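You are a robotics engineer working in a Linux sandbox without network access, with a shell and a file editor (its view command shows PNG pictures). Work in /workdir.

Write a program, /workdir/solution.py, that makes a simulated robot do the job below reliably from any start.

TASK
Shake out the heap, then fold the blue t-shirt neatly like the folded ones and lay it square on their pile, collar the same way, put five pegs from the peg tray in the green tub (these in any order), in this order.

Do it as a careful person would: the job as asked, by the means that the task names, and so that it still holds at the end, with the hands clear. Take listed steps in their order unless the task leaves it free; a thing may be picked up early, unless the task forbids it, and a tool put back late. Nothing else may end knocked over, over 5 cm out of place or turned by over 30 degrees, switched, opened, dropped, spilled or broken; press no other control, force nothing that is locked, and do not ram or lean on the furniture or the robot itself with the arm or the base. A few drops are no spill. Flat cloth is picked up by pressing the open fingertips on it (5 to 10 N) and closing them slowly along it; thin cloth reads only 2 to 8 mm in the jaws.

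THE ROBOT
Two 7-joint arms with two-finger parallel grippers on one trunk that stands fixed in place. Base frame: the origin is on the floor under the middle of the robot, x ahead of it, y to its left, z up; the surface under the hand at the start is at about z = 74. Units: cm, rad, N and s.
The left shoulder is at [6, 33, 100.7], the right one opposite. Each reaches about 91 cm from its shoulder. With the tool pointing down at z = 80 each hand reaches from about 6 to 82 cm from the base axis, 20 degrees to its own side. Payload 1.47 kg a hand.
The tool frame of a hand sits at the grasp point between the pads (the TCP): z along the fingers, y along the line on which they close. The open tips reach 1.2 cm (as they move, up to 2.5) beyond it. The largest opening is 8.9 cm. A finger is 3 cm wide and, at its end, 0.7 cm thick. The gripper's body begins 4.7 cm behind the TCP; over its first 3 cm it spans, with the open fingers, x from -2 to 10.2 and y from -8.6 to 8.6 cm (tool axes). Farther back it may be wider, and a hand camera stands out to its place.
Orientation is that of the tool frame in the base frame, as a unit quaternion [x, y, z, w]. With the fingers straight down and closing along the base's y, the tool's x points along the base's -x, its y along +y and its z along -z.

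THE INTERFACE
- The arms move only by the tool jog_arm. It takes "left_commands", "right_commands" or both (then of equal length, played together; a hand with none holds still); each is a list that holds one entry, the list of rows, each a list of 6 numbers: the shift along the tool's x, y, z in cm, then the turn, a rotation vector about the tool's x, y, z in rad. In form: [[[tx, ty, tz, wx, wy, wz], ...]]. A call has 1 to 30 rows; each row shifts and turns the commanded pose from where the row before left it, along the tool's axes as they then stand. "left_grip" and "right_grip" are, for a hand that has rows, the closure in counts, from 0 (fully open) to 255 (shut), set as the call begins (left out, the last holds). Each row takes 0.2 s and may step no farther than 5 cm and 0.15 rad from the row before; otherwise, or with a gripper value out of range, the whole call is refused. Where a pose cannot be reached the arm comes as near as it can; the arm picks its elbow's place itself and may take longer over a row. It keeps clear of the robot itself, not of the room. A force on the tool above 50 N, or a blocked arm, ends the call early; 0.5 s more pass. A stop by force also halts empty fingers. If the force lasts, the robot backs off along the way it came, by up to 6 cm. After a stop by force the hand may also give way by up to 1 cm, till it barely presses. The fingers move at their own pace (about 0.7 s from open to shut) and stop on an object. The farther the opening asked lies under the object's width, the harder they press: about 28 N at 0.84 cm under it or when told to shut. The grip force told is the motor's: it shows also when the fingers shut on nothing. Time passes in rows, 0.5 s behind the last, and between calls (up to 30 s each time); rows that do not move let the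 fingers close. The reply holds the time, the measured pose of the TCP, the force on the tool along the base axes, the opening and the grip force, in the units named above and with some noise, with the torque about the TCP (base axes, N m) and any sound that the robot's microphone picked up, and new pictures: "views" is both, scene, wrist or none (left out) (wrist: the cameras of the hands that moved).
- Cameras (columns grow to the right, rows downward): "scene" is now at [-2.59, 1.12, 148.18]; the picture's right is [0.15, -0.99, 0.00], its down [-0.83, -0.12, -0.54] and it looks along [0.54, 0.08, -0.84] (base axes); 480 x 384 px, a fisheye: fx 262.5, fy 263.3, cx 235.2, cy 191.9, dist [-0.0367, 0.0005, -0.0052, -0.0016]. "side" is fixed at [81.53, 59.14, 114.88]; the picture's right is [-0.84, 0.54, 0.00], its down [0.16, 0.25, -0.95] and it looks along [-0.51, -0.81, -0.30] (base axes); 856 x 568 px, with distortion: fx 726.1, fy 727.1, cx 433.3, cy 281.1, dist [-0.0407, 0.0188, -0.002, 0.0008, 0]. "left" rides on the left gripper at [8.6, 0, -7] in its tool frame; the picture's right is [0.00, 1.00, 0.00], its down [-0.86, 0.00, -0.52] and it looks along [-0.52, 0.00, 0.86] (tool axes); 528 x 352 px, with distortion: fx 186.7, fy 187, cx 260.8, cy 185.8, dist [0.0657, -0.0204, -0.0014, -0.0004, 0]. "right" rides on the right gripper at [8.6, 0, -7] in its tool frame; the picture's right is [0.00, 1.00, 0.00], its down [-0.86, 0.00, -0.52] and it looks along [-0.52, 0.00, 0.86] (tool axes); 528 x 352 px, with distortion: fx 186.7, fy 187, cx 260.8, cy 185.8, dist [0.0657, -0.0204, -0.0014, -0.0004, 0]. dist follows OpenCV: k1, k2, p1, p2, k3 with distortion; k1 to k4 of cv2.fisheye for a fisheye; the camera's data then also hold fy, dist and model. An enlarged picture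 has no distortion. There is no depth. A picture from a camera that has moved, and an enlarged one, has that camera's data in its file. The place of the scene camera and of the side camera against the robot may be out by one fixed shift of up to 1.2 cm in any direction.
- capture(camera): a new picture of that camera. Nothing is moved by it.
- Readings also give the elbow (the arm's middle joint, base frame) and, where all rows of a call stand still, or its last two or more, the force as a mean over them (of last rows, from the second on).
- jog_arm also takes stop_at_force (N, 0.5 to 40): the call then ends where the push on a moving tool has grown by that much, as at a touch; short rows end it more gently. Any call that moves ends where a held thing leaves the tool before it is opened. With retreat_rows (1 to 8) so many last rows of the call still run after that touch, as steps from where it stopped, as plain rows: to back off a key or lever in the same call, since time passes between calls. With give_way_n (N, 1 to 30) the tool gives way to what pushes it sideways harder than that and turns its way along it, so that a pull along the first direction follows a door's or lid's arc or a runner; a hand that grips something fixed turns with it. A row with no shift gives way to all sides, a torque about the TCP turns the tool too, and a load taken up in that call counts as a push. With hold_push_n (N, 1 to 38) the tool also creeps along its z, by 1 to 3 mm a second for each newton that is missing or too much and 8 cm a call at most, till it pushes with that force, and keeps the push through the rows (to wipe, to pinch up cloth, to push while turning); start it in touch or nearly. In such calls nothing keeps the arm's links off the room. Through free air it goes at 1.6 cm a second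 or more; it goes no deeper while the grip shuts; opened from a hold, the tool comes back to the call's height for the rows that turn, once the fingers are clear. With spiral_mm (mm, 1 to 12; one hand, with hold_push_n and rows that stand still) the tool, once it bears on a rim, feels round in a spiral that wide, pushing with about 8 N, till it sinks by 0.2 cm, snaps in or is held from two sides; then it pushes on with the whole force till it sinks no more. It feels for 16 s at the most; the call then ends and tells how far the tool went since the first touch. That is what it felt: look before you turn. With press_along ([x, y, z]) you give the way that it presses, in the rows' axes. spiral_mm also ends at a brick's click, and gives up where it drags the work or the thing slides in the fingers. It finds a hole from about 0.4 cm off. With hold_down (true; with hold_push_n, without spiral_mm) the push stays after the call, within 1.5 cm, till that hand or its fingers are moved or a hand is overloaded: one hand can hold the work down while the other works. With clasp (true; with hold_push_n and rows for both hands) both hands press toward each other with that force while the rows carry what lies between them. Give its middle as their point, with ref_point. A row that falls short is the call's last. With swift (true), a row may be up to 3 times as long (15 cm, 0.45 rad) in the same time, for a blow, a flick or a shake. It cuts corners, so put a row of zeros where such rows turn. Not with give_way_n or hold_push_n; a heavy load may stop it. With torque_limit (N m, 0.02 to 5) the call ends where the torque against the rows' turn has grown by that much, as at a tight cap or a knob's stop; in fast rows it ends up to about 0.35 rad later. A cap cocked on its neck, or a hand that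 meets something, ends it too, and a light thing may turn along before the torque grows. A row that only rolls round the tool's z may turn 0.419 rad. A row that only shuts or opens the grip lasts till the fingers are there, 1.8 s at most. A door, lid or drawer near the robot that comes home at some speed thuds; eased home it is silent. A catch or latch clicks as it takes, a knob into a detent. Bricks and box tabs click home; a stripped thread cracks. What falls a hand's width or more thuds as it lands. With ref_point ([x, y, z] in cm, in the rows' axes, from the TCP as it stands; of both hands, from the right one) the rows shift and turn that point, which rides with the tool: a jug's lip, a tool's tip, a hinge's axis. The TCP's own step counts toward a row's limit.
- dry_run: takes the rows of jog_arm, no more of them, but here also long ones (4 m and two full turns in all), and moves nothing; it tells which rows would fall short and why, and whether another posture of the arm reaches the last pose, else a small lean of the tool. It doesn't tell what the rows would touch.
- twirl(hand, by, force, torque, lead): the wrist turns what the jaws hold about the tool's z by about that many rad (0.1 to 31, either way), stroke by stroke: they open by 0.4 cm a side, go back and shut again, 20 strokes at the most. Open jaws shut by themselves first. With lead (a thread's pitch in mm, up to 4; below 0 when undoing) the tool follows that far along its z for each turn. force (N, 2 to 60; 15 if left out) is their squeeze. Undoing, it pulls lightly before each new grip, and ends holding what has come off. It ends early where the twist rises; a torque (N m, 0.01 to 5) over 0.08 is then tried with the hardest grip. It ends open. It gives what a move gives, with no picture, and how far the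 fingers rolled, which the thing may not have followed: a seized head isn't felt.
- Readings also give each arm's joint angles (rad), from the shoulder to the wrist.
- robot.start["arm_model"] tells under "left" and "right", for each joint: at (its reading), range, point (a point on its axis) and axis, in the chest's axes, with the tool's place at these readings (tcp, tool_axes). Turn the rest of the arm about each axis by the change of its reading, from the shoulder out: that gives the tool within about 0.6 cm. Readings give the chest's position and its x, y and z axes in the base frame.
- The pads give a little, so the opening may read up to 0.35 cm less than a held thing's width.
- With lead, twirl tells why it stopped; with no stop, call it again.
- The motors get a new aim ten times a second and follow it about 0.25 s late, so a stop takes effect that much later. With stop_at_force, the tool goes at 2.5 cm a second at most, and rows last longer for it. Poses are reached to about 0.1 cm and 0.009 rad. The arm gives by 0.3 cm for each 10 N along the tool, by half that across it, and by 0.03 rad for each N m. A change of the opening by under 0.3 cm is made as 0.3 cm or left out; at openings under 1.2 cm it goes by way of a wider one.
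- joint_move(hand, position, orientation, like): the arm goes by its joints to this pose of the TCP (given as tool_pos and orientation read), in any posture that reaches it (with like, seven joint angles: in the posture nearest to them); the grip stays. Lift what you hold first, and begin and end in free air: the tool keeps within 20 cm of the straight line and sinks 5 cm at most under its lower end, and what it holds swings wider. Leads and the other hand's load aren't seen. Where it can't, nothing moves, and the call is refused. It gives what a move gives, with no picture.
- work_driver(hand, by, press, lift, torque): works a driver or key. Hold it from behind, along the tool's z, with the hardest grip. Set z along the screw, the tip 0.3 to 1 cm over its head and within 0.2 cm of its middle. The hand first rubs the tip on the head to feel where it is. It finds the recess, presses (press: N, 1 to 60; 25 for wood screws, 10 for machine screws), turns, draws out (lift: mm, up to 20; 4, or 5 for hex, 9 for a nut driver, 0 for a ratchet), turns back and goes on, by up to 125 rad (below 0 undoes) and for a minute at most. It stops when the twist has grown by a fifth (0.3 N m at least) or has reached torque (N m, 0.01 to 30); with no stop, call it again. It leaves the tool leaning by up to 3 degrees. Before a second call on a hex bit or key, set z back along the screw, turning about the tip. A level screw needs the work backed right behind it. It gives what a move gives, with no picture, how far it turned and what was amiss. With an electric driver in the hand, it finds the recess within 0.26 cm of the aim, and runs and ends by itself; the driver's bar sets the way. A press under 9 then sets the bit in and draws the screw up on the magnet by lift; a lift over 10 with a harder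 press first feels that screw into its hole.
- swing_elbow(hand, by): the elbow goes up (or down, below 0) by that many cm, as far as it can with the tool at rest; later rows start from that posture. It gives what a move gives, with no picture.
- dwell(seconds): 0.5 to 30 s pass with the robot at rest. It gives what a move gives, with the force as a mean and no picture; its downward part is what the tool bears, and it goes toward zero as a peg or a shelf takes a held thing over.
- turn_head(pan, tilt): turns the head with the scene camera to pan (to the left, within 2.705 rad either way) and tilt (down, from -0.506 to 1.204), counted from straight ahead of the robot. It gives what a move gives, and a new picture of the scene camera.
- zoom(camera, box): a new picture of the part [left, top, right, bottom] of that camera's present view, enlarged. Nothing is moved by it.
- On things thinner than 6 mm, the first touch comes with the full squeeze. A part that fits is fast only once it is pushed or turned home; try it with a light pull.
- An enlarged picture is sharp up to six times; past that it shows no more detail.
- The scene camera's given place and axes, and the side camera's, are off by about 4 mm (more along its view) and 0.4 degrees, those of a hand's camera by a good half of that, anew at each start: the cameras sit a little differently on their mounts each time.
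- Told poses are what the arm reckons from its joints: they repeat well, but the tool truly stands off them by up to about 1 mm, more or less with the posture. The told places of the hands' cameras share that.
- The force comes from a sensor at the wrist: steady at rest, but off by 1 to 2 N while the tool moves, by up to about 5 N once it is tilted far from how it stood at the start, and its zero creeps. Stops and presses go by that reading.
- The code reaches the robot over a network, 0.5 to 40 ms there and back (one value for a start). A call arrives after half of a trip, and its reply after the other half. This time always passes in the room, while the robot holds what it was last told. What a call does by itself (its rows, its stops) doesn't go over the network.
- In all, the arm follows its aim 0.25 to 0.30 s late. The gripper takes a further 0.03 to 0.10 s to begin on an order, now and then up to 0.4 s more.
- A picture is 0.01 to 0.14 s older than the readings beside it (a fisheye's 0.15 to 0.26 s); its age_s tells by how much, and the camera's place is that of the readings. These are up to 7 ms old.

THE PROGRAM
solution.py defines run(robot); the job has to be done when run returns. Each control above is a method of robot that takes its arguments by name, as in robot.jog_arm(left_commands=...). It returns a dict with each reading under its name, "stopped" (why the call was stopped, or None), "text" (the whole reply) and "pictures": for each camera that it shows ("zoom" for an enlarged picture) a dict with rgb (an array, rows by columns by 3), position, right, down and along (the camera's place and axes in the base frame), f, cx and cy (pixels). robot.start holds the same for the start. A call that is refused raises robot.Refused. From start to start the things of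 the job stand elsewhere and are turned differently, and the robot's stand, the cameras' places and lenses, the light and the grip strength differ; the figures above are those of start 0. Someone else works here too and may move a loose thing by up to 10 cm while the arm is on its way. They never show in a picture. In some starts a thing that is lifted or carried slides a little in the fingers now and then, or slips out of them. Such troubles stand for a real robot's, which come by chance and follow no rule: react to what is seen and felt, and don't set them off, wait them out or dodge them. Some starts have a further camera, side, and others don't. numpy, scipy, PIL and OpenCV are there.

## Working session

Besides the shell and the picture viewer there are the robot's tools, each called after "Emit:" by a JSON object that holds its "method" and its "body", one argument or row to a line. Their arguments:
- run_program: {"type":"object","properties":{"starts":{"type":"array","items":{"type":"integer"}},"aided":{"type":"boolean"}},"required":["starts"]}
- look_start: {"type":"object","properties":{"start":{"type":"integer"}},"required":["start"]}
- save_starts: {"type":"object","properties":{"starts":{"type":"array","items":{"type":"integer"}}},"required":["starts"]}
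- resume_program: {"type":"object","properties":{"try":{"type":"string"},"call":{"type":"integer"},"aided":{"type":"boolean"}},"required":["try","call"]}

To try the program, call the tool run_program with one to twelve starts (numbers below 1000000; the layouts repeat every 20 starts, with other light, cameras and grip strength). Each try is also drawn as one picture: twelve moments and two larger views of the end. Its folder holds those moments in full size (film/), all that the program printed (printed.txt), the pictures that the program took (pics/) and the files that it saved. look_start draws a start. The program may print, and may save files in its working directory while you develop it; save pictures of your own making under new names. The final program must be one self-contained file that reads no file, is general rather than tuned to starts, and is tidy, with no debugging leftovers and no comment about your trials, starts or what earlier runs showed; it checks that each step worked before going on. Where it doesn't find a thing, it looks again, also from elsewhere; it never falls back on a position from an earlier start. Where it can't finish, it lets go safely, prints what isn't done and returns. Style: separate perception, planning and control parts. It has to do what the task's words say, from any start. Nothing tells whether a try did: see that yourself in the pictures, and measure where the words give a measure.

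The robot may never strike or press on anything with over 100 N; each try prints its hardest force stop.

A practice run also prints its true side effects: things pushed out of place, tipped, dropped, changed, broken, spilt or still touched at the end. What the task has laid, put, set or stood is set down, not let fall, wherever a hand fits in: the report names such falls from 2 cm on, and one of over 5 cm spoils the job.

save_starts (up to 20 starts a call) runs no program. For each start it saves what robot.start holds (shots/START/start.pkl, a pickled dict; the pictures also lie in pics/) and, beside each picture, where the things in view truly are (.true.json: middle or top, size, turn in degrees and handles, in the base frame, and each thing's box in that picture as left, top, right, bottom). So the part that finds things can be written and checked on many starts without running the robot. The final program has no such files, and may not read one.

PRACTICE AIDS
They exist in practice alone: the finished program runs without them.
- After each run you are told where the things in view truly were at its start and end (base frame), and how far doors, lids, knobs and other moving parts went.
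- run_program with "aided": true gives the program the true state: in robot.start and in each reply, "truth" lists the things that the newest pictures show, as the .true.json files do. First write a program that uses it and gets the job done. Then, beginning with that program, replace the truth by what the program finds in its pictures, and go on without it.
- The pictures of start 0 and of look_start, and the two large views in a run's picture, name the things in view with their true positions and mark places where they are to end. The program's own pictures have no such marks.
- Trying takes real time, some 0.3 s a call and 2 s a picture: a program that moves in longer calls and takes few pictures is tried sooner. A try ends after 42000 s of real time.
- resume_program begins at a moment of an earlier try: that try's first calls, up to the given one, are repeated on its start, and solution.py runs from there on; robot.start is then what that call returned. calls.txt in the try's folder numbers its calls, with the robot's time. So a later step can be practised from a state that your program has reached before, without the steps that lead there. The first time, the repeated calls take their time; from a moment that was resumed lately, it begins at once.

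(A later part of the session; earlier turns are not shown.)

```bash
            step = np.interp(pull, [0.2 * enough, 0.7 * enough], [stride, 1.2])
            self.nudge({hand: [side * across * step * shares[hand]] for hand, side in SIDE.items()})
            pull = self.tension() - slack
            log('   span', self.span(), 'pull', pull, 'slack', slack)  #DEV

    def shake(self, stroke, times):
        """Swings the holding hands to and fro, fast."""
        rows = [stroke, -stroke] * times
        self.nudge({hand: rows for hand in self.holding}, 3, swift=True)

    def look(self):
        self.view = Picture(self.call("turn_head", pan=0.15, tilt=0.8)["pictures"]["scene"])

    def capture(self, hand):
        return Picture(self.call("capture", camera=hand)["pictures"][hand])

    def zoom(self, points):
        """An enlarged picture from the head that holds these points of the table."""
        pixels, size = self.view.project(at_height(np.array(points, float), TABLE)), self.view.rgb.shape[1::-1]
        box = np.r_[np.clip(pixels.min(0), 0, size), np.clip(pixels.max(0), 0, size)]
        reply = self.call("zoom", camera="scene", box=[int(side) for side in box])
        return Picture(reply["pictures"]["zoom"], self.mount_error)


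E
cat > f_job.py <<'E'
# --------------------------------------------------------------------- job

PEGS = 5
FRONT_CONTRAST = 0.02
ROOM_TO_SPARE = vec(1.6, 0.9)  # the loose shirt is folded this much longer and wider than the pressed ones


class Job:
    """The steps of the task."""

    def __init__(self, robot):
        self.arms = Arms(robot)
        self.room = self.middle = self.tray_home = None

    # looking

    def search(self, hand, find, name):
        """Looks for a thing with the head, then with a hand's camera from several places."""
        side = SIDE[hand]
        thing = find(self.arms.zoom(Box((48, side * 42), 0, (52, 70)).corners()))
        for spot in ((48, side * 36), (66, side * 33), (48, 5), (68, side * 5)):
            if not thing:
                self.arms.take_posture({hand: aim(spot, 106)})
                thing = find(self.arms.capture(hand))
        if not thing:
            raise Trouble(name + " can't be found")
        return thing

    def home_in(self, hand, find, name, guess, z, ahead=0.0, tolerance=2.5):
        """Brings a hand over a thing and finds it with that hand's camera, until it is where it was expected."""
        for _ in range(6):
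            goal = {hand: aim(guess.at(ahead, 0), z, guess.yaw)}
            if hand in self.arms.holding or norm(self.arms.tip(hand)[:2] - guess.origin) < 12:
                self.arms.lift(goal)
                self.arms.move(goal)
            else:
                self.arms.take_posture(goal)
            picture = self.arms.capture(hand)
            thing = find(picture, window(guess.origin, norm(guess.size) / 2 + 11))
            if thing and norm(thing.origin - guess.origin) < tolerance and abs(wrap(thing.yaw - guess.yaw, np.pi)) < 0.3:
                return thing, picture
            guess = thing or self.search(hand, lambda picture: find(picture, WHOLE_TABLE), name)
        raise Trouble(name + " can't be made out")

    def see_pile(self, guess, top):
        pile, picture = self.home_in("left", lambda picture, box: find_pile(picture, top - 0.3, box), "the pile",
                                     guess, top + 27, ahead=6)
        return pile, find_linen_tray(picture, pile)

    def see(self, z=TABLE + 0.6, wide=False):
        """The loose shirt as it lies now."""
        half = 62 if wide else 39
        picture = self.arms.zoom([self.middle.at(-6, half), self.middle.at(-6, -half), self.middle.at(72, 0)])
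        return Cloth(picture, self.room, self.arms.links(), z)

    def survey(self):
        """Finds the things on the table with the hands' cameras and sets the head's camera right by them."""
        arms = self.arms
        arms.park()
        arms.look()
        pile = self.search("left", lambda picture: find_pile(picture, TABLE + 3), "the pile")
        arms.take_posture({"left": aim(pile.origin, TABLE + 22)})
        arms.move({"left": aim(pile.origin, TABLE + 13)}, jaws={"left": 0})
        arms.move({"left": aim(pile.origin, TABLE + 1)}, stop_at_force=3)
        top = arms.tip("left")[2]
        arms.move({"left": aim(pile.origin, TABLE + 16)})
        arms.still(["left"], jaws=8)
        pile, tray = self.see_pile(pile, top)
        seen = find_pile(arms.zoom(Box(pile.origin, 0, (52, 48)).corners()), top - 0.3, window(pile.origin, 28))
        shift = outline_shift(arms.view, seen.outline, pile.outline) if seen else np.zeros(2)
        anchors = [(vec(*pile.at(8, 4) + shift, top), vec(*pile.at(8, 4), top))] if seen else []

        row = Box.around(np.vstack([peg.corners() for peg in self.search("right", find_pegs, "the pegs")]))
        arms.take_posture({"right": aim(row.origin + [1, 3], TABLE + 22)})
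        picture = arms.capture("right")
        pegs = find_pegs(picture, window(row.origin, 24), 0.1) or self.search("right", find_pegs, "the pegs")
        peg_tray = find_peg_tray(picture, pegs)
        tub = self.search("right", find_tub, "the tub")
        tub = self.home_in("right", find_tub, "the tub", tub, TABLE + 20, tolerance=4)[0]
        arms.park(["right"])
        for seen in find_pegs(arms.zoom(Box(peg_tray.origin, 0, (30, 34)).corners()), window(peg_tray.origin, 18), 0.1), :
            if len(seen) == len(pegs):
                anchors.append([vec(*np.mean([peg.origin for peg in some], 0), PEG_LEVEL) for some in (seen, pegs)])
        if anchors:
            arms.mount_error = find_mount_error(arms.view, *np.array(anchors).transpose(1, 0, 2))
        arms.park()
        edge = find_table_edge(arms.zoom(Box((25, 8), 0, (30, 44)).corners()), 8)
        self.room, self.tray_home = Room(edge, pile, top, tray, peg_tray, tub), tray
        self.middle = plan_middle(self.room)
        log('survey edge', edge, 'top', top, 'pile', pile, 'tray', tray, 'pegs', peg_tray, 'tub', tub, 'middle', self.middle, 'lane', plan_lane(self.room))  #DEV
        log('   anchors', [a - b for a, b in anchors], arms.mount_error[:3], np.degrees(arms.mount_error[3:]))  #DEV

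    # shaking out

    def trail(self, hand):
        """Shakes the shirt from one hand and draws it out on the table; the other hand takes what hung lowest."""
        arms, side = self.arms, SIDE[hand]
        at = lambda u, v, z: {hand: aim(self.middle.at(u, side * v), z)}
        arms.move({hand: arms.shifted(hand, z=10)}, at(22, 4, TABLE + 50), at(19, 4, TABLE + 78))
        arms.shake(vec(0, 0, 11), 3)
        arms.note('hang')  #DEV
        arms.move(at(10, 2, TABLE + 78), at(10, 2, TABLE + 62), at(49, 9, TABLE + 15), at(52, 10, TABLE + 5), step=4)
        arms.note('trailed')  #DEV
        arms.pinch([pinch_tip([OTHER[hand]], self.see(), self.room, arms.tip(hand)[:2])])

    def shake_open(self, offset, half=None):
        """Holds the shirt up taut, shakes it and lays it down away from the robot. Gives what shows of it."""
        arms, frame = self.arms, Frame(self.middle.origin + offset, 0)
        known = half is not None
        half = half if known else max(arms.span() / 2 - 2, 12)
        arms.move({hand: arms.shifted(hand, z=6) for hand in SIDE}, abreast(frame, 22, half, TABLE + 40),
                  abreast(frame, 19, half, HANG))
        if not known:
            arms.tighten(2.4, 4)
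            half = arms.span() / 2 - 0.9
            arms.move(abreast(frame, 19, half, HANG))
        arms.shake(vec(9, 0, 6), 2)
        arms.note('two-hand hang')  #DEV
        arms.call('capture', camera='scene')  #DEV
        arms.move(abreast(frame, 8, half, HANG), abreast(frame, 8, half, HANG - 10), abreast(frame, 34, half, TABLE + 33),
                  abreast(frame, 51, min(half, 24), TABLE + 13), abreast(frame, 54, min(half, 21), TABLE + 5), step=4)
        arms.note('laid')  #DEV
        shirt = Shirt(self.see(), frame.origin[0] + 44)
        log('   fit', shirt, shirt.score, 'hem', shirt.shows_hem(), 'shoulders', shirt.shows_shoulder(1), shirt.shows_shoulder(-1))  #DEV
        return shirt, half

    def get_hem(self):
        """Regrasps the shirt until the hands hold the corners of its hem."""
        arms = self.arms
        cloth = self.see(wide=True)
        shirt = Shirt(cloth)
        pinches = shirt.shows_hem() and pinch_hem(shirt, self.room)
        if pinches:
            return arms.pinch(pinches)
        first = pinch_tip(SIDE, cloth, self.room, cloth.middle + [3, 0])
        arms.pinch([first])
        self.trail(first.hand)
        arms.release([first.hand])
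        arms.park([first.hand])
        offset, half = np.zeros(2), None
        for _ in range(7):
            if len(arms.holding) == 1:
                self.trail(*arms.holding)
            shirt, half = self.shake_open(offset, half)
            if shirt.shows_hem():
                pinches = pinch_hem(shirt, self.room)
                if pinches:
                    arms.release(SIDE)
                    return arms.pinch(pinches)
                if not offset.any():
                    offset = np.clip(self.middle.at(13, 0) - shirt.at(LENGTH, 0), [-4, -8], [4, 8])
                    continue
            offset, half = np.zeros(2), None
            tips = {hand: arms.tip(hand)[:2] for hand in SIDE}
            sleeve = pinch_free_sleeve(shirt, self.room, tips)
            pinch = sleeve or pinch_tip(SIDE, shirt.cloth, self.room, self.middle.at(120, 0))
            log('   next', 'sleeve' if sleeve else 'lowest', pinch.hand)  #DEV
            arms.release([pinch.hand] if sleeve else SIDE)
            arms.park(set(SIDE) - arms.holding - {pinch.hand})
            arms.pinch([pinch])
        raise Trouble("the shirt's hem did not come out")

    def hang_by_hem(self, lane):
        """Lifts the shirt by its hem, pulls that straight and shakes it. Gives half the distance between the hands."""
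        arms = self.arms
        now = wrap(bearing(arms.tip("left") - arms.tip("right")) - QUARTER)
        half, centre = min(arms.span() / 2 - 1, 20.5), (arms.tip("left") + arms.tip("right"))[:2] / 2
        arms.move({hand: arms.shifted(hand, z=7) for hand in SIDE},
                  abreast(Frame((centre + lane.at(22, 0)) / 2, (now + lane.yaw) / 2), 0, half, TABLE + 26, QUARTER),
                  abreast(lane, 22, half, TABLE + 45, QUARTER), abreast(lane, 20, half, HANG, QUARTER))
        arms.tighten(2.2, 1.6, widest=50)
        half = arms.span() / 2 - 0.4
        arms.move(abreast(lane, 20, half, HANG, QUARTER))
        arms.shake(vec(9, 0, 7), 2)
        arms.note('hem hang')  #DEV
        arms.call('capture', camera='scene')  #DEV
        return half

    def lay_out(self, lane, half):
        """Lays the shirt, held by its hem, flat along the lane. Tells whether its front is up."""
        arms = self.arms
        arms.move(abreast(lane, -1, half, HANG, QUARTER), abreast(lane, 0, half, HANG - 6, QUARTER),
                  abreast(lane, 55, half, TABLE + 10, 1.05), abreast(lane, 61, half, TABLE + 3.5, 0.75),
                  abreast(lane, LENGTH - 3.3, half, TABLE + 2.6, 0.75), step=3.5)
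        arms.note('hem lay')  #DEV
        cloth = self.see()
        shirt = Shirt(cloth, lane.at(56, 0)[0])
        log('   fit', shirt, shirt.score, 'neck', shirt.share((0, 4), (-12, 12)), 'shoulders', shirt.shows_shoulder(1), shirt.shows_shoulder(-1))  #DEV
        if shirt.score < 55 or abs(shirt.yaw - lane.yaw) > 0.3 or norm(shirt.origin - lane.origin) > 10:
            return None
        collar = Frame(find_collar(cloth, shirt), shirt.yaw)
        contrast = scoop_contrast(arms.zoom(Box(collar.at(6, 0), 0, (26, 30)).corners()), collar)
        t = arms.truth(); front = t and t['own_corners'][0][1] < t['own_corners'][1][1]; log('   FACING', round(contrast, 4), 'truth front', front)  #DEV
        if t: return front  #DEV
        return contrast > FRONT_CONTRAST

    def change_hands(self, half):
        """Turns the hanging shirt round: lays its hem down sideways and takes each corner with the other hand."""
        arms = self.arms
        right = max(box.corners()[:, 1].max() for box in (self.room.peg_tray, self.room.tub))
        end = Frame((self.room.edge + 5.5 + half, max(right + 8, -7)), -QUARTER)
        arms.move(abreast(Frame(end.at(-20, -3), -0.3), 0, half, TABLE + 52, QUARTER),
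                  abreast(Frame(end.at(-26, -1), -0.9), 0, half, TABLE + 37, QUARTER),
                  abreast(end, -28, half, TABLE + 25, QUARTER), abreast(end, -8, half, TABLE + 8, 1.0),
                  abreast(end, -3, half, TABLE + 3, 0.8), abreast(end, 0, half, TABLE + 2.4, 0.8), step=3.5)
        arms.note('sideways')  #DEV
        arms.release(SIDE, dict.fromkeys(SIDE, 2 * end.u))
        arms.park()
        shirt = Shirt(self.see())
        log('   fit', shirt, shirt.score, 'hem', shirt.shows_hem())  #DEV
        if not shirt.shows_hem() or abs(shirt.yaw - end.yaw) > 0.5:
            Frame.__init__(shirt, end.at(2 - LENGTH, 0), end.yaw)
        pinches = pinch_hem(shirt, self.room)
        if not pinches:
            raise Trouble("the hem's corners can't be reached")
        arms.pinch(pinches)

    def stretch(self, shirt):
        """Pulls the shoulders and sleeves out flat."""
        arms, cloth = self.arms, shirt.cloth
        arms.pinch([pinch_shoulder(hand, side, shirt, cloth, self.room, 40, yaw=shirt.yaw, opening=3.8)
                    for hand, side in SIDE.items()])
        missing = {hand: 1 + max(0, 32 - np.max(side * shirt.local(cloth.points)[:, 1])) for hand, side in SIDE.items()}
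        arms.move({hand: arms.shifted(hand, -side * 0.7 * shirt.v, 5) for hand, side in SIDE.items()}, step=2)
        arms.tighten(1.7, 1.8, {hand: missing[hand] / sum(missing.values()) for hand in SIDE}, widest=70)
        arms.note('taut')  #DEV
        arms.move({hand: arms.shifted(hand, -side * 0.4 * shirt.v, -2.2 * (self.room.pile.gap(arms.tip(hand)[:2]) > 4))
                   for hand, side in SIDE.items()})
        arms.release(SIDE, {hand: side * 0.8 * shirt.v for hand, side in SIDE.items()})
        arms.park()

    def spread(self):
        """Shakes the heap out and leaves the shirt flat on its front, with its collar toward the robot."""
        arms, lane = self.arms, plan_lane(self.room)
        self.get_hem()
        failures = 0
        for _ in range(5):
            half = self.hang_by_hem(lane)
            front_up = self.lay_out(lane, half)
            if front_up is None:
                failures += 1
                if failures > 1:
                    break
            elif front_up:
                arms.move({hand: arms.shifted(hand, z=5) for hand in SIDE}, abreast(lane, 44, half, TABLE + 30, QUARTER),
                          abreast(lane, 24, half, HANG - 6, QUARTER))
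                self.change_hands(half)
            else:
                arms.release(SIDE, {hand: side * shirt_side for hand, side in SIDE.items() for shirt_side in [lane.v]})
                arms.park()
                self.stretch(Shirt(self.see()))
                shirt = Shirt(self.see())
                arms.note('stretched'); log('   fit', shirt, shirt.score, 'sleeves', [np.max(s * shirt.local(shirt.cloth.points)[:, 1]) for s in (1, -1)])  #DEV
                if shirt.score > 110 and abs(shirt.yaw) < 0.5:
                    return shirt
                break
        raise Trouble("the shirt did not come to lie flat")

    # folding

    def turn_over(self, flap):
        """Carries a raised flap over, draws it on until the crease is in its place, and lets it go."""
        arms = self.arms
        arms.move(flap.aims(0, 0.85), flap.aims(-0.55, 0.5), flap.aims(-1, 0.12), step=2.4)
        for _ in range(4):
            beyond = flap.overshoot(self.see(TABLE + 1))
            log('   overshoot', beyond, 'further', flap.further, 'tension', arms.tension())  #DEV
            if max(beyond.values()) < 0.45 and min(beyond.values()) > -1:
                break
            again = min(beyond.values()) < -1
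            for hand, error in beyond.items():
                flap.further[hand] += np.clip(1.7 * error, -8, 8) - 2 * again if again else np.clip(1.7 * error, -0.5, 8)
            arms.move(*[flap.aims(-0.3, 0.6), flap.aims(0.15, 0.85), flap.aims(-0.55, 0.5)] * again,
                      flap.aims(-1, 0.12), step=2)
        arms.move(flap.aims(-1, 0), step=1.5)
        arms.release(SIDE, dict.fromkeys(SIDE, -2.2 * flap.crease.u), 2.2)
        arms.park()

    def fold_across(self, shirt, length):
        """Folds the hem up to the shoulders. Gives the shirt's frame."""
        arms, cloth = self.arms, shirt.cloth
        pinches = [pinch_side(hand, side, shirt, cloth, self.room, np.arange(LENGTH - 2.5, LENGTH - 14, -0.5),
                              yaw=shirt.yaw, opening=4.4) for hand, side in SIDE.items()]
        arms.pinch(pinches)
        flap = Flap(Frame(shirt.at(length, 0), shirt.yaw), pinches, (-19, 19), 9, slack=1.8)
        frame, rise = shirt, 0.0
        overhang = self.room.edge + 1 - shirt.origin[0]
        arms.move(flap.aims(0.97, 0.1), step=2)
        while overhang > 0.5 and rise < 0.85:
            rise = min(max(rise + 0.15, (10 * overhang + 8) ** (2 / 3) / 27), 0.85)
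            arms.move(flap.aims(0.97, rise), step=2.5)
            frame = Frame(find_collar(self.see(), shirt), shirt.yaw)
            overhang = self.room.edge + 1 - frame.origin[0]
            arms.note('drawn in'); log('   rise', rise, 'collar', frame)  #DEV
        flap.crease = Frame(frame.at(length, 0), frame.yaw)
        arms.move(flap.aims(0.55, max(0.55, rise)), step=2.5)
        for _ in range(3):
            arms.still(SIDE, 2)
            log('   slack', flap.slack, 'tension', arms.tension())  #DEV
            if 1.0 < arms.tension() < 3.5:
                break
            flap.slack += 0.5 * np.sign(arms.tension() - 2)
            arms.move(flap.aims(0.55, max(0.55, rise)))
        self.turn_over(flap)
        arms.note('crossed')  #DEV
        return frame

    def see_folded(self, frame):
        """The partly folded shirt and its frame, from the collar to the middle of the crease."""
        cloth = self.see(TABLE + 1)
        frame = Frame(find_collar(cloth, frame), frame.yaw)
        length = np.nanmedian([cloth.reach(frame, 0, 1, v) for v in (-9, -5, 0, 5, 9)])
        log('   folded', frame, 'length', length, [cloth.reach(frame, 0, 1, v) for v in (20, 12, 0, -12, -20)], 'left', [cloth.reach(frame, 1, 1, u) for u in range(4, 36, 5)], 'right', [cloth.reach(frame, 1, -1, u) for u in range(4, 36, 5)])  #DEV
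        if not 28 < length < 44:
            raise Trouble("the shirt is not folded to its length")
        return cloth, frame, length

    def fold_side(self, frame, hand, half_width):
        """Folds one side in, with its sleeve."""
        arms, side = self.arms, SIDE[hand]
        cloth, frame, length = self.see_folded(frame)
        end = np.nanmin([cloth.reach(frame, 0, 1, side * 19), length + 3])
        pinches = [pinch_shoulder(OTHER[hand], side, frame, cloth, self.room, 28, opening=4.4, lean=0.65),
                   pinch_side(hand, side, frame, cloth, self.room, np.arange(end - 2.4, end - 9, -0.5),
                              yaw=frame.yaw, opening=4.4, z=TABLE + 0.3)]
        arms.pinch(pinches)
        crease = Frame(frame.at(0, side * half_width), frame.yaw + side * QUARTER)
        flap = Flap(crease, pinches, sorted((-side * 7, -side * (length - 2))), 2)
        arms.move(flap.aims(0.8, 0.4), step=2.2)
        self.turn_over(flap)
        arms.note('side ' + hand)  #DEV
        return frame

    def fold(self, shirt):
        length, width = self.room.pile.size + ROOM_TO_SPARE
        frame = self.fold_across(shirt, length)
        for hand in ("right", "left"):
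            frame = self.fold_side(frame, hand, width / 2)
        return frame

    # stacking

    def see_packet(self, frame):
        """The folded shirt, with its frame along the middle between its sides."""
        cloth, frame, length = self.see_folded(frame)
        along = np.arange(9, length - 3, 2.0)
        left, right = (np.array([cloth.reach(frame, 1, side, u) for u in along]) for side in (1, -1))
        seen = (left > 8) & (right > 8)
        if seen.sum() < 4 or np.median((left + right)[seen]) > self.room.pile.size[1] + 6:
            raise Trouble("the shirt is not folded to its width")
        slope, offset = np.polyfit(along[seen], (left - right)[seen] / 2, 1)
        return cloth, Frame(frame.at(0, offset), frame.yaw + slope), length

    def slide_tray(self, to):
        """Slides the linen tray, with its pile, by the middle of its right rim."""
        arms, room = self.arms, self.room
        tray = room.tray
        rim = lambda centre, z: {"left": aim(centre - tray.v * (tray.size[1] / 2 - 0.05 + 0.25 * (z - TABLE - 0.55)),
                                             z, tray.yaw, 0, 0.25)}
        arms.take_posture(rim(tray.origin, TABLE + 15))
        arms.move(rim(tray.origin, TABLE + 3.5), jaws={"left": 2.3})
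        arms.move(rim(tray.origin, TABLE + 0.55), step=2, stop_at_force=5)
        arms.still(["left"], jaws=0)
        arms.note('rim')  #DEV
        held = 0.25 < arms.opening("left") < 1.1 and arms.tip("left")[2] < TABLE + 1
        if held:
            arms.move(rim(to, TABLE + 0.55), step=1.5)
            shift = to - tray.origin
            room.tray, room.pile = Box(to, tray.yaw, tray.size), Box(room.pile.origin + shift, room.pile.yaw, room.pile.size)
        arms.still(["left"], jaws=2.3)
        arms.move(rim(room.tray.origin, TABLE + 14))
        return held

    def draw_aside(self, frame, shift):
        """Slides the folded shirt to the right by its edge."""
        arms = self.arms
        cloth, frame, length = self.see_packet(frame)
        arms.pinch([pinch_side("left", -1, frame, cloth, self.room, np.arange(8, 15), opening=5.4, lean=0.65),
                    pinch_side("right", -1, frame, cloth, self.room, np.arange(length - 4, length - 10, -1),
                               yaw=frame.yaw, opening=5.4)])
        arms.move({hand: arms.shifted(hand, (0, -1), 0.8) for hand in SIDE},
                  {hand: arms.shifted(hand, (0, -shift), 0.8) for hand in SIDE}, step=1.5)
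        arms.release(SIDE, dict.fromkeys(SIDE, vec(0, -1)), 3)
        arms.park()
        arms.note('drawn aside')  #DEV
        return Frame(frame.origin + [0, -shift], frame.yaw)

    def bring_pile(self, frame):
        """Brings the pile to where both hands reach it, beside the folded shirt."""
        room = self.room
        to = vec(min(room.edge + 18, room.tray.origin[0]), min(42.5, room.tray.origin[1]))
        cloth, frame, _ = self.see_packet(frame)
        crowding = 4 - Box(to, room.tray.yaw, room.tray.size).gap(cloth.points).min()
        if crowding > 1:
            frame = self.draw_aside(frame, crowding + 0.5)
        for _ in range(3):
            room.pile, room.tray = self.see_pile(room.pile, room.top)
            log('   pile', room.pile, 'tray', room.tray)  #DEV
            if norm(room.tray.origin - to) < 1.5:
                return frame
            if norm(room.tray.origin - self.tray_home.origin) < 12 and not self.tray_moved:
                self.tray_home = room.tray
            self.tray_moved |= self.slide_tray(to)
        raise Trouble("the linen tray did not come along")

    def stack(self, frame):
        """Lifts the folded shirt by its crease and lays it on the pile, collar first, which turns its front up."""
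        arms, room = self.arms, self.room
        frame = self.bring_pile(frame)
        arms.park()
        cloth, frame, length = self.see_packet(frame)
        grips = {hand: side * (cloth.reach(frame, 1, side, length - 4) - 2.3) for hand, side in SIDE.items()}
        ends = {hand: cloth.reach(frame, 0, 1, v, 1.5) for hand, v in grips.items()}
        if np.isnan([*grips.values(), *ends.values()]).any():
            raise Trouble("the folded shirt is not in sight")
        arms.pinch([Pinch(hand, frame.at(ends[hand] - 1.4, grips[hand]), frame.u, frame.yaw + side * QUARTER, 6.5,
                          z=TABLE + 0.8) for hand, side in SIDE.items()])
        if min(arms.opening(hand) for hand in SIDE) < 0.45: log('   THIN GRIP')  #DEV

        def hold(base, u, z, tilt=0.0, skew=0.0):
            return {hand: aim(base.at(u + skew * (ends[hand] - length), grips[hand] - side * 0.2), z,
                              base.yaw + side * QUARTER, 0, side * tilt) for hand, side in SIDE.items()}

        arms.move(hold(frame, length - 2.5, TABLE + 7, skew=1), hold(frame, length - 14, room.top + length + 4), step=2.5)
        arms.note('packet hang')  #DEV
        pile, top = room.pile, room.top
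        far, near = pile.size[0] / 2 + 0.5, -length / 2 + 1.2
        arms.move(hold(pile, far, top + length + 3), step=3)
        arms.still(SIDE, 3)
        arms.note('above'); arms.call('capture', camera='scene')  #DEV
        arms.move(hold(pile, far - 0.5, top + length - 2.5), hold(pile, far - 7.5, top + length - 6.5), step=2)
        arms.note('touch'); arms.call('capture', camera='scene')  #DEV
        arms.move(hold(pile, near + 4.5, top + 8, 0.2), hold(pile, near, top + 2, 0.4, 1), step=2)
        arms.note('laid'); arms.call('capture', camera='scene')  #DEV
        arms.release(SIDE, opening=3.2)
        arms.move({hand: arms.shifted(hand, -3 * pile.u, 4) for hand in SIDE}, step=2)
        arms.park(["right"])

    def check_stack(self):
        """How far the edges of the shirt on the pile are from the pile's, at most."""
        arms, pile = self.arms, self.room.pile
        arms.take_posture({"left": aim(pile.at(7, 0), self.room.top + 32, pile.yaw)})
        arms.still(["left"], jaws=8)
        stack = find_pile(arms.capture("left"), self.room.top + 1.5, window(pile.origin, 32))
        arms.zoom(Box(pile.origin, 0, (50, 46)).corners()); arms.note('stacked'); log(arms.truth(), [t for t in arms.reply.get('truth', []) if 'folded' in t['name']][:1])  #DEV
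        try: arms.call('capture', camera='side')  #DEV
        except arms.robot.Refused: pass  #DEV
        if not stack:
            return np.inf
        local = pile.local(stack.outline)
        off = np.r_[local.max(0) - pile.size / 2, -local.min(0) - pile.size / 2]
        log('   STACK far,left,near,right', off, stack)  #DEV
        return np.abs(off).max()

    def return_tray(self):
        for _ in range(3):
            if not self.tray_moved:
                return
            self.tray_moved = not self.slide_tray(self.tray_home.origin)
        self.arms.park()

    # pegs

    def loose_peg(self, picture, box):
        """Of the pegs that are not in the tub, the one nearest to the middle of a window."""
        pegs = [peg for peg in find_pegs(picture, box, 0.1 if box[1] - box[0] < 50 else 0.2)
                if self.room.tub.gap(peg.origin) > 0]
        return min(pegs, key=lambda peg: norm(peg.origin - [np.mean(box[:2]), np.mean(box[2:])]), default=None)

    def move_peg(self, guess, slot):
        """Puts the loose peg that is nearest to a guess in the tub. Tells whether it got there."""
        arms, room = self.arms, self.room
        peg = self.home_in("right", self.loose_peg, "a peg", guess, TABLE + 12, tolerance=1.2)[0]
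        arms.move({"right": aim(peg.origin, TABLE + 3.5, peg.yaw)}, jaws={"right": 3.2})
        arms.move({"right": aim(peg.origin, TABLE + 0.8, peg.yaw)}, step=1.5, stop_at_force=6)
        if arms.tip("right")[2] < TABLE + 1.6:
            arms.still(["right"], jaws=0.8)
        arms.note('peg')  #DEV
        if not 1.1 < arms.opening("right") < 2.3:
            arms.still(["right"], jaws=3.2)
            return False
        arms.holding.add("right")
        room.tub = self.home_in("right", find_tub, "the tub", room.tub, TABLE + 13)[0]
        place = lambda z: {"right": aim(room.tub.at(0, slot), z, room.tub.yaw)}
        arms.move(place(TABLE + 5))
        arms.move(place(TABLE + 0.8), step=1.5, stop_at_force=3)
        arrived = arms.opening("right") > 1.1
        arms.note('in tub')  #DEV
        arms.release(["right"], opening=2.6)
        arms.lift(["right"])
        return arrived

    def put_pegs(self):
        """Gives the number of pegs that are in the tub."""
        done = 0
        for _ in range(3 * PEGS):
            if done == PEGS:
                break
            tray = self.room.peg_tray
            guess = Box(tray.at(0, 8 - 4 * done), tray.yaw, (7, 2))
            try:
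                done += self.move_peg(guess, (-2.6, 2.6, 0, -1.3, 1.3)[done])
            except Trouble:
                log('TROUBLE peg', sys.exc_info()[1])  #DEV
                self.let_go()
        self.arms.park()
        return done

    # the whole

    def let_go(self):
        """Sets down what the hands still hold, in the middle of the table, and puts them aside."""
        arms = self.arms
        for _ in range(3):
            try:
                arms.holding = {hand for hand in arms.holding if 0.1 < arms.opening(hand) < 2.3}
                empty = set(SIDE) - arms.holding
                if empty:
                    arms.release(empty, opening=3)
                    arms.park(empty)
                if any(arms.tip(hand)[2] > TABLE + 4 for hand in arms.holding):
                    half = min(arms.span() / 2, 14) if len(arms.holding) == 2 else 0
                    z = max(arms.tip(hand)[2] for hand in arms.holding)
                    for u, height in ((22, max(z, TABLE + 20)), (40, TABLE + 16), (44, TABLE + 3)):
                        aims = abreast(self.middle, u, half, height)
                        arms.move({hand: np.r_[aims[hand][:3], arms.aims[hand][3], 0, 0] for hand in arms.holding})
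                if arms.holding:
                    arms.release(arms.holding, opening=3)
                return arms.park()
            except Trouble:
                log('TROUBLE let_go', sys.exc_info()[1])  #DEV
                continue

    def shirt(self):
        """Shakes out, folds and stacks the shirt. Gives what is amiss, if anything."""
        amiss = None
        for _ in range(3):
            if time.time() - _T0 > 4500: break  #DEV
            try:
                self.return_tray()
                self.arms.park()
                self.stack(self.fold(self.spread()))
                self.check_stack()
                return None
            except Trouble as trouble:
                amiss = str(trouble)
                log('TROUBLE', amiss); self.arms.note('trouble'); self.arms.call('capture', camera='scene')  #DEV
                self.let_go()
        return amiss


def run(robot):
    job = Job(robot)
    try:
        job.survey()
        amiss = job.shirt()
        job.return_tray()
        if amiss:
            print("Not done: the shirt is not on the pile and the pegs are not in the tub, as", amiss)
        elif job.put_pegs() < PEGS:
            print("Not done: not all pegs are in the tub")
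    except Trouble as trouble:
        job.let_go()
        print("Not done:", trouble)
    except Exception:  #DEV
        import traceback; log(traceback.format_exc()); print(traceback.format_exc())  #DEV
    job.arms.note('end')  #DEV
E
sed -i 's/^import time, json, builtins  #DEV/import time, json, builtins, sys  #DEV/' a_head.py
sed -i 's/        self.room = self.middle = self.tray_home = None/&\n        self.tray_moved = False/' f_job.py
cat > ../build.sh <<'E'
#!/bin/bash
cd /workdir; cat dev/src/{a_head,b_cam,c_see,d_plan,e_ctl,f_job}.py > solution.py; python3 -m py_compile solution.py && echo built; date
E
chmod +x ../build.sh; ../build.sh; python3 -m pyflakes /workdir/solution.py 2>&1 | head
```

```text
built
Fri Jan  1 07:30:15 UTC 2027
python3.13: No module named pyflakes
```

```bash
cd /workdir; wc -l dev/src/*; cat dev/build.sh; cat dev/src/a_head.py dev/src/b_cam.py
```

```text
  127 dev/src/a_head.py
  121 dev/src/b_cam.py
  222 dev/src/c_see.py
  227 dev/src/d_plan.py
  239 dev/src/e_ctl.py
  568 dev/src/f_job.py
 1504 total
#!/bin/bash
cd /workdir; cat dev/src/{a_head,b_cam,c_see,d_plan,e_ctl,f_job}.py > solution.py; python3 -m py_compile solution.py && echo built; date
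"""Shakes out a t-shirt, folds it, lays it on the pile and puts five pegs in the tub.

Lengths are in cm and angles in rad. On a shirt, u runs from the collar to the hem and v to the left of that.
"""
import cv2
import numpy as np
from scipy.ndimage import gaussian_filter1d
from scipy.optimize import least_squares
from scipy.spatial import cKDTree
from scipy.spatial.transform import Rotation
import time, json, builtins, sys  #DEV
np.set_printoptions(precision=1, suppress=True, linewidth=170)  #DEV
_LOG = open('log.txt', 'w'); _T0 = time.time()  #DEV
def _r(x): return round(float(x), 2) if isinstance(x, (float, np.floating)) else {k: _r(v) for k, v in x.items()} if isinstance(x, dict) else [_r(v) for v in x] if isinstance(x, (list, tuple)) else x  #DEV
def log(*a): builtins.print(*[_r(x) for x in a], file=_LOG, flush=True)  #DEV

TABLE = 74.0
SIDE = {"left": 1, "right": -1}
OTHER = {"left": "right", "right": "left"}


class Trouble(Exception):
    """A step that could not be done."""


# ---------------------------------------------------------------- geometry

def vec(*values):
    return np.array(values, float)


def norm(v):
    return float(np.linalg.norm(v))


def unit(v):
    return v / max(norm(v), 1e-9)


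def heading(angle):
    return vec(np.cos(angle), np.sin(angle))


def bearing(v):
    return float(np.arctan2(v[1], v[0]))


def leftward(v):
    return vec(-v[1], v[0])


def wrap(angle, period=2 * np.pi):
    return (angle + period / 2) % period - period / 2


def turn(rotvec):
    return Rotation.from_rotvec(rotvec).as_matrix()


def rotvec(matrix):
    return Rotation.from_matrix(matrix).as_rotvec()


def distances(points, point):
    return np.linalg.norm(points - point, axis=-1)


def at_height(points, z):
    return np.concatenate([points, np.full(np.shape(points)[:-1] + (1,), z)], -1)


def resample(points, step):
    """Points at equal distances along a closed polyline."""
    points = np.vstack([points, points[:1]])
    run_length = np.r_[0, np.cumsum(np.linalg.norm(np.diff(points, axis=0), axis=1))]
    at = np.arange(0, run_length[-1], step)
    return np.column_stack([np.interp(at, run_length, column) for column in points.T])


def normals(outline, span):
    """The outward normals of an anticlockwise outline."""
    along = np.roll(outline, -span, 0) - np.roll(outline, span, 0)
    return along[:, ::-1] * [1, -1] / (np.linalg.norm(along, axis=1, keepdims=True) + 1e-9)


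class Frame:
    """Axes u and v on the table."""

    def __init__(self, origin, yaw):
        self.origin, self.yaw = vec(*origin), float(yaw)
        self.u, self.v = heading(yaw), leftward(heading(yaw))

    def at(self, u, v):
        return self.origin + np.multiply.outer(u, self.u) + np.multiply.outer(v, self.v)

    def local(self, points):
        return (points - self.origin) @ np.column_stack([self.u, self.v])
    def __repr__(self): return f"<{self.origin} {np.degrees(self.yaw):.1f} {getattr(self, 'size', '')}>"  #DEV


class Box(Frame):
    """A rectangle around its origin."""

    def __init__(self, origin, yaw, size):
        super().__init__(origin, yaw)
        self.size = vec(*size)

    @classmethod
    def around(cls, points):
        yaw = wrap(np.radians(cv2.minAreaRect(points.astype(np.float32))[2]), np.pi / 2)
        return cls.aligned(points, yaw)

    @classmethod
    def aligned(cls, points, yaw):
        frame = Frame((0, 0), yaw)
        local = frame.local(points)
        return cls(frame.at(*(local.min(0) + local.max(0)) / 2), yaw, np.ptp(local, axis=0))

    def corners(self):
        return self.at(*(np.array([(1, 1), (-1, 1), (-1, -1), (1, -1)]) * self.size / 2).T)

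    def gap(self, points):
        """How far the points lie outside; below 0 inside."""
        beyond = np.abs(self.local(points)) - self.size / 2
        return np.linalg.norm(np.maximum(beyond, 0), axis=-1) + np.minimum(beyond.max(-1), 0)



# -------------------------------------------------------------- perception

class Picture:
    """A picture together with the geometry of the camera that took it."""

    def __init__(self, data, mount_error=np.zeros(6)):
        self.data, self.rgb = data, data["rgb"]
        self.place = np.array(data["position"], float) + mount_error[:3]
        self.axes = np.array([data["right"], data["down"], data["along"]], float) @ turn(mount_error[3:]).T
        self.focal = vec(data["f"], data.get("fy", data["f"]))
        self.centre = vec(data["cx"], data["cy"])
        self.dist = np.array(data.get("dist", [0] * 5), float)
        self.fisheye = data.get("model") == "fisheye"

    def project(self, points):
        c = (np.asarray(points, float) - self.place) @ self.axes.T
        k = self.dist
        if self.fisheye:
            r = np.hypot(c[..., 0], c[..., 1]) + 1e-9
            angle = np.arctan2(r, c[..., 2])
            gain = angle * np.polyval([k[3], k[2], k[1], k[0], 1], angle ** 2) / r
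            x, y = c[..., 0] * gain, c[..., 1] * gain
        else:
            depth = np.maximum(c[..., 2], 1e-3)
            x, y = c[..., 0] / depth, c[..., 1] / depth
            r2 = np.minimum(x * x + y * y, 3.5)
            gain = np.polyval([k[4], k[1], k[0], 1], r2)
            x, y = (x * gain + 2 * k[2] * x * y + k[3] * (r2 + 2 * x * x),
                    y * gain + 2 * k[3] * x * y + k[2] * (r2 + 2 * y * y))
        return np.stack([x, y], -1) * self.focal + self.centre

    def cast(self, points, z):
        """Where the lines of sight through these points reach a height."""
        rays = points - self.place
        return (self.place + rays * (z - self.place[2]) / rays[:, 2:])[:, :2]

    def hidden(self, points, rods):
        """Which of these points lie behind one of the rods."""
        rays = points - self.place
        rays /= np.linalg.norm(rays, axis=1, keepdims=True)
        behind = np.zeros(len(points), bool)
        for start, end, radius in rods:
            for ball in np.linspace(start, end, 12) - self.place:
                behind |= np.linalg.norm(np.cross(rays, ball), axis=1) < radius
        return behind

    def sample(self, points):
        """The colours seen at a grid of points, black where they are out of view."""
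        uv = self.project(points).astype(np.float32)
        return cv2.remap(self.rgb, uv[..., 0], uv[..., 1], cv2.INTER_LINEAR)


class Plan:
    """A picture redrawn as seen from straight above, for things at one height."""

    def __init__(self, picture, z, box, cell=0.2):
        self.x0, x1, self.y0, y1 = box
        self.cell = cell
        self.x, self.y = np.meshgrid(np.arange(self.x0, x1, cell), np.arange(self.y0, y1, cell), indexing="ij")
        self.rgb = picture.sample(np.stack([self.x, self.y, np.full_like(self.x, z)], -1))

    def points(self, mask):
        return np.column_stack([self.x[mask], self.y[mask]])

    def cells(self, points):
        return ((points - [self.x0, self.y0]) / self.cell)[..., ::-1].astype(np.float32)

    def values(self, image, points):
        cells = self.cells(points)
        flat = cells.reshape(-1, cells.shape[-2], 2)
        return cv2.remap(image, flat, None, cv2.INTER_LINEAR, borderMode=cv2.BORDER_REPLICATE).reshape(cells.shape[:-1])

    def cover(self, points, margin):
        """The mask of the hull of these points, grown by a margin."""
        hull = cv2.convexHull(self.cells(points).round().astype(np.int32))
        mask = cv2.fillConvexPoly(np.zeros(self.x.shape, np.uint8), hull, 1)
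        return cv2.polylines(mask, [hull], True, 1, 1 + int(2 * margin / self.cell)) > 0

    def patches(self, mask, least):
        """The connected parts of a mask that have so many square cm, the largest first."""
        count, labels, stats, _ = cv2.connectedComponentsWithStats(mask.astype(np.uint8))
        order = 1 + np.argsort(-stats[1:count, cv2.CC_STAT_AREA])
        return [labels == i for i in order if stats[i, cv2.CC_STAT_AREA] * self.cell ** 2 >= least]

    def outline(self, mask, step=0.5):
        """The outer edge of a patch, anticlockwise."""
        contours = cv2.findContours(mask.astype(np.uint8), cv2.RETR_EXTERNAL, cv2.CHAIN_APPROX_NONE)[0]
        edge = max(contours, key=len)[:, 0, ::-1] * self.cell + [self.x0, self.y0]
        if cv2.contourArea(edge.astype(np.float32), oriented=True) < 0:
            edge = edge[::-1]
        return resample(gaussian_filter1d(edge, 1.5, axis=0, mode="wrap"), step)


def tint(rgb, channel, against, blur=0.8):
    """How much one colour channel outweighs another, whatever the brightness and the picture's colour cast."""
    smooth = cv2.GaussianBlur(rgb.astype(np.float32), (0, 0), blur)
    ratio = np.log((smooth[..., channel] + 8) / (smooth[..., against] + 8))
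    lit = (smooth.max(2) > 40) & (smooth.max(2) < 245)
    if lit.sum() < 50:
        return np.zeros_like(ratio)
    bright = lit & (smooth.mean(2) >= np.percentile(smooth.mean(2)[lit], 85))
    return np.where(smooth.max(2) > 12, ratio - np.median(ratio[bright]), 0)


def blue_mask(rgb):
    return (tint(rgb, 2, 0) > 0.25) & (tint(rgb, 2, 1) > 0.1) & (rgb[..., 0] < 200)


def green_mask(rgb):
    return (tint(rgb, 1, 0) > 0.25) & (tint(rgb, 1, 2) > 0.08)


def orange_mask(rgb):
    return (tint(rgb, 0, 1) > 0.16) & (tint(rgb, 0, 2) > 0.35) & (rgb[..., 0] > 50)


def window(point, reach):
    return point[0] - reach, point[0] + reach, point[1] - reach, point[1] + reach
```

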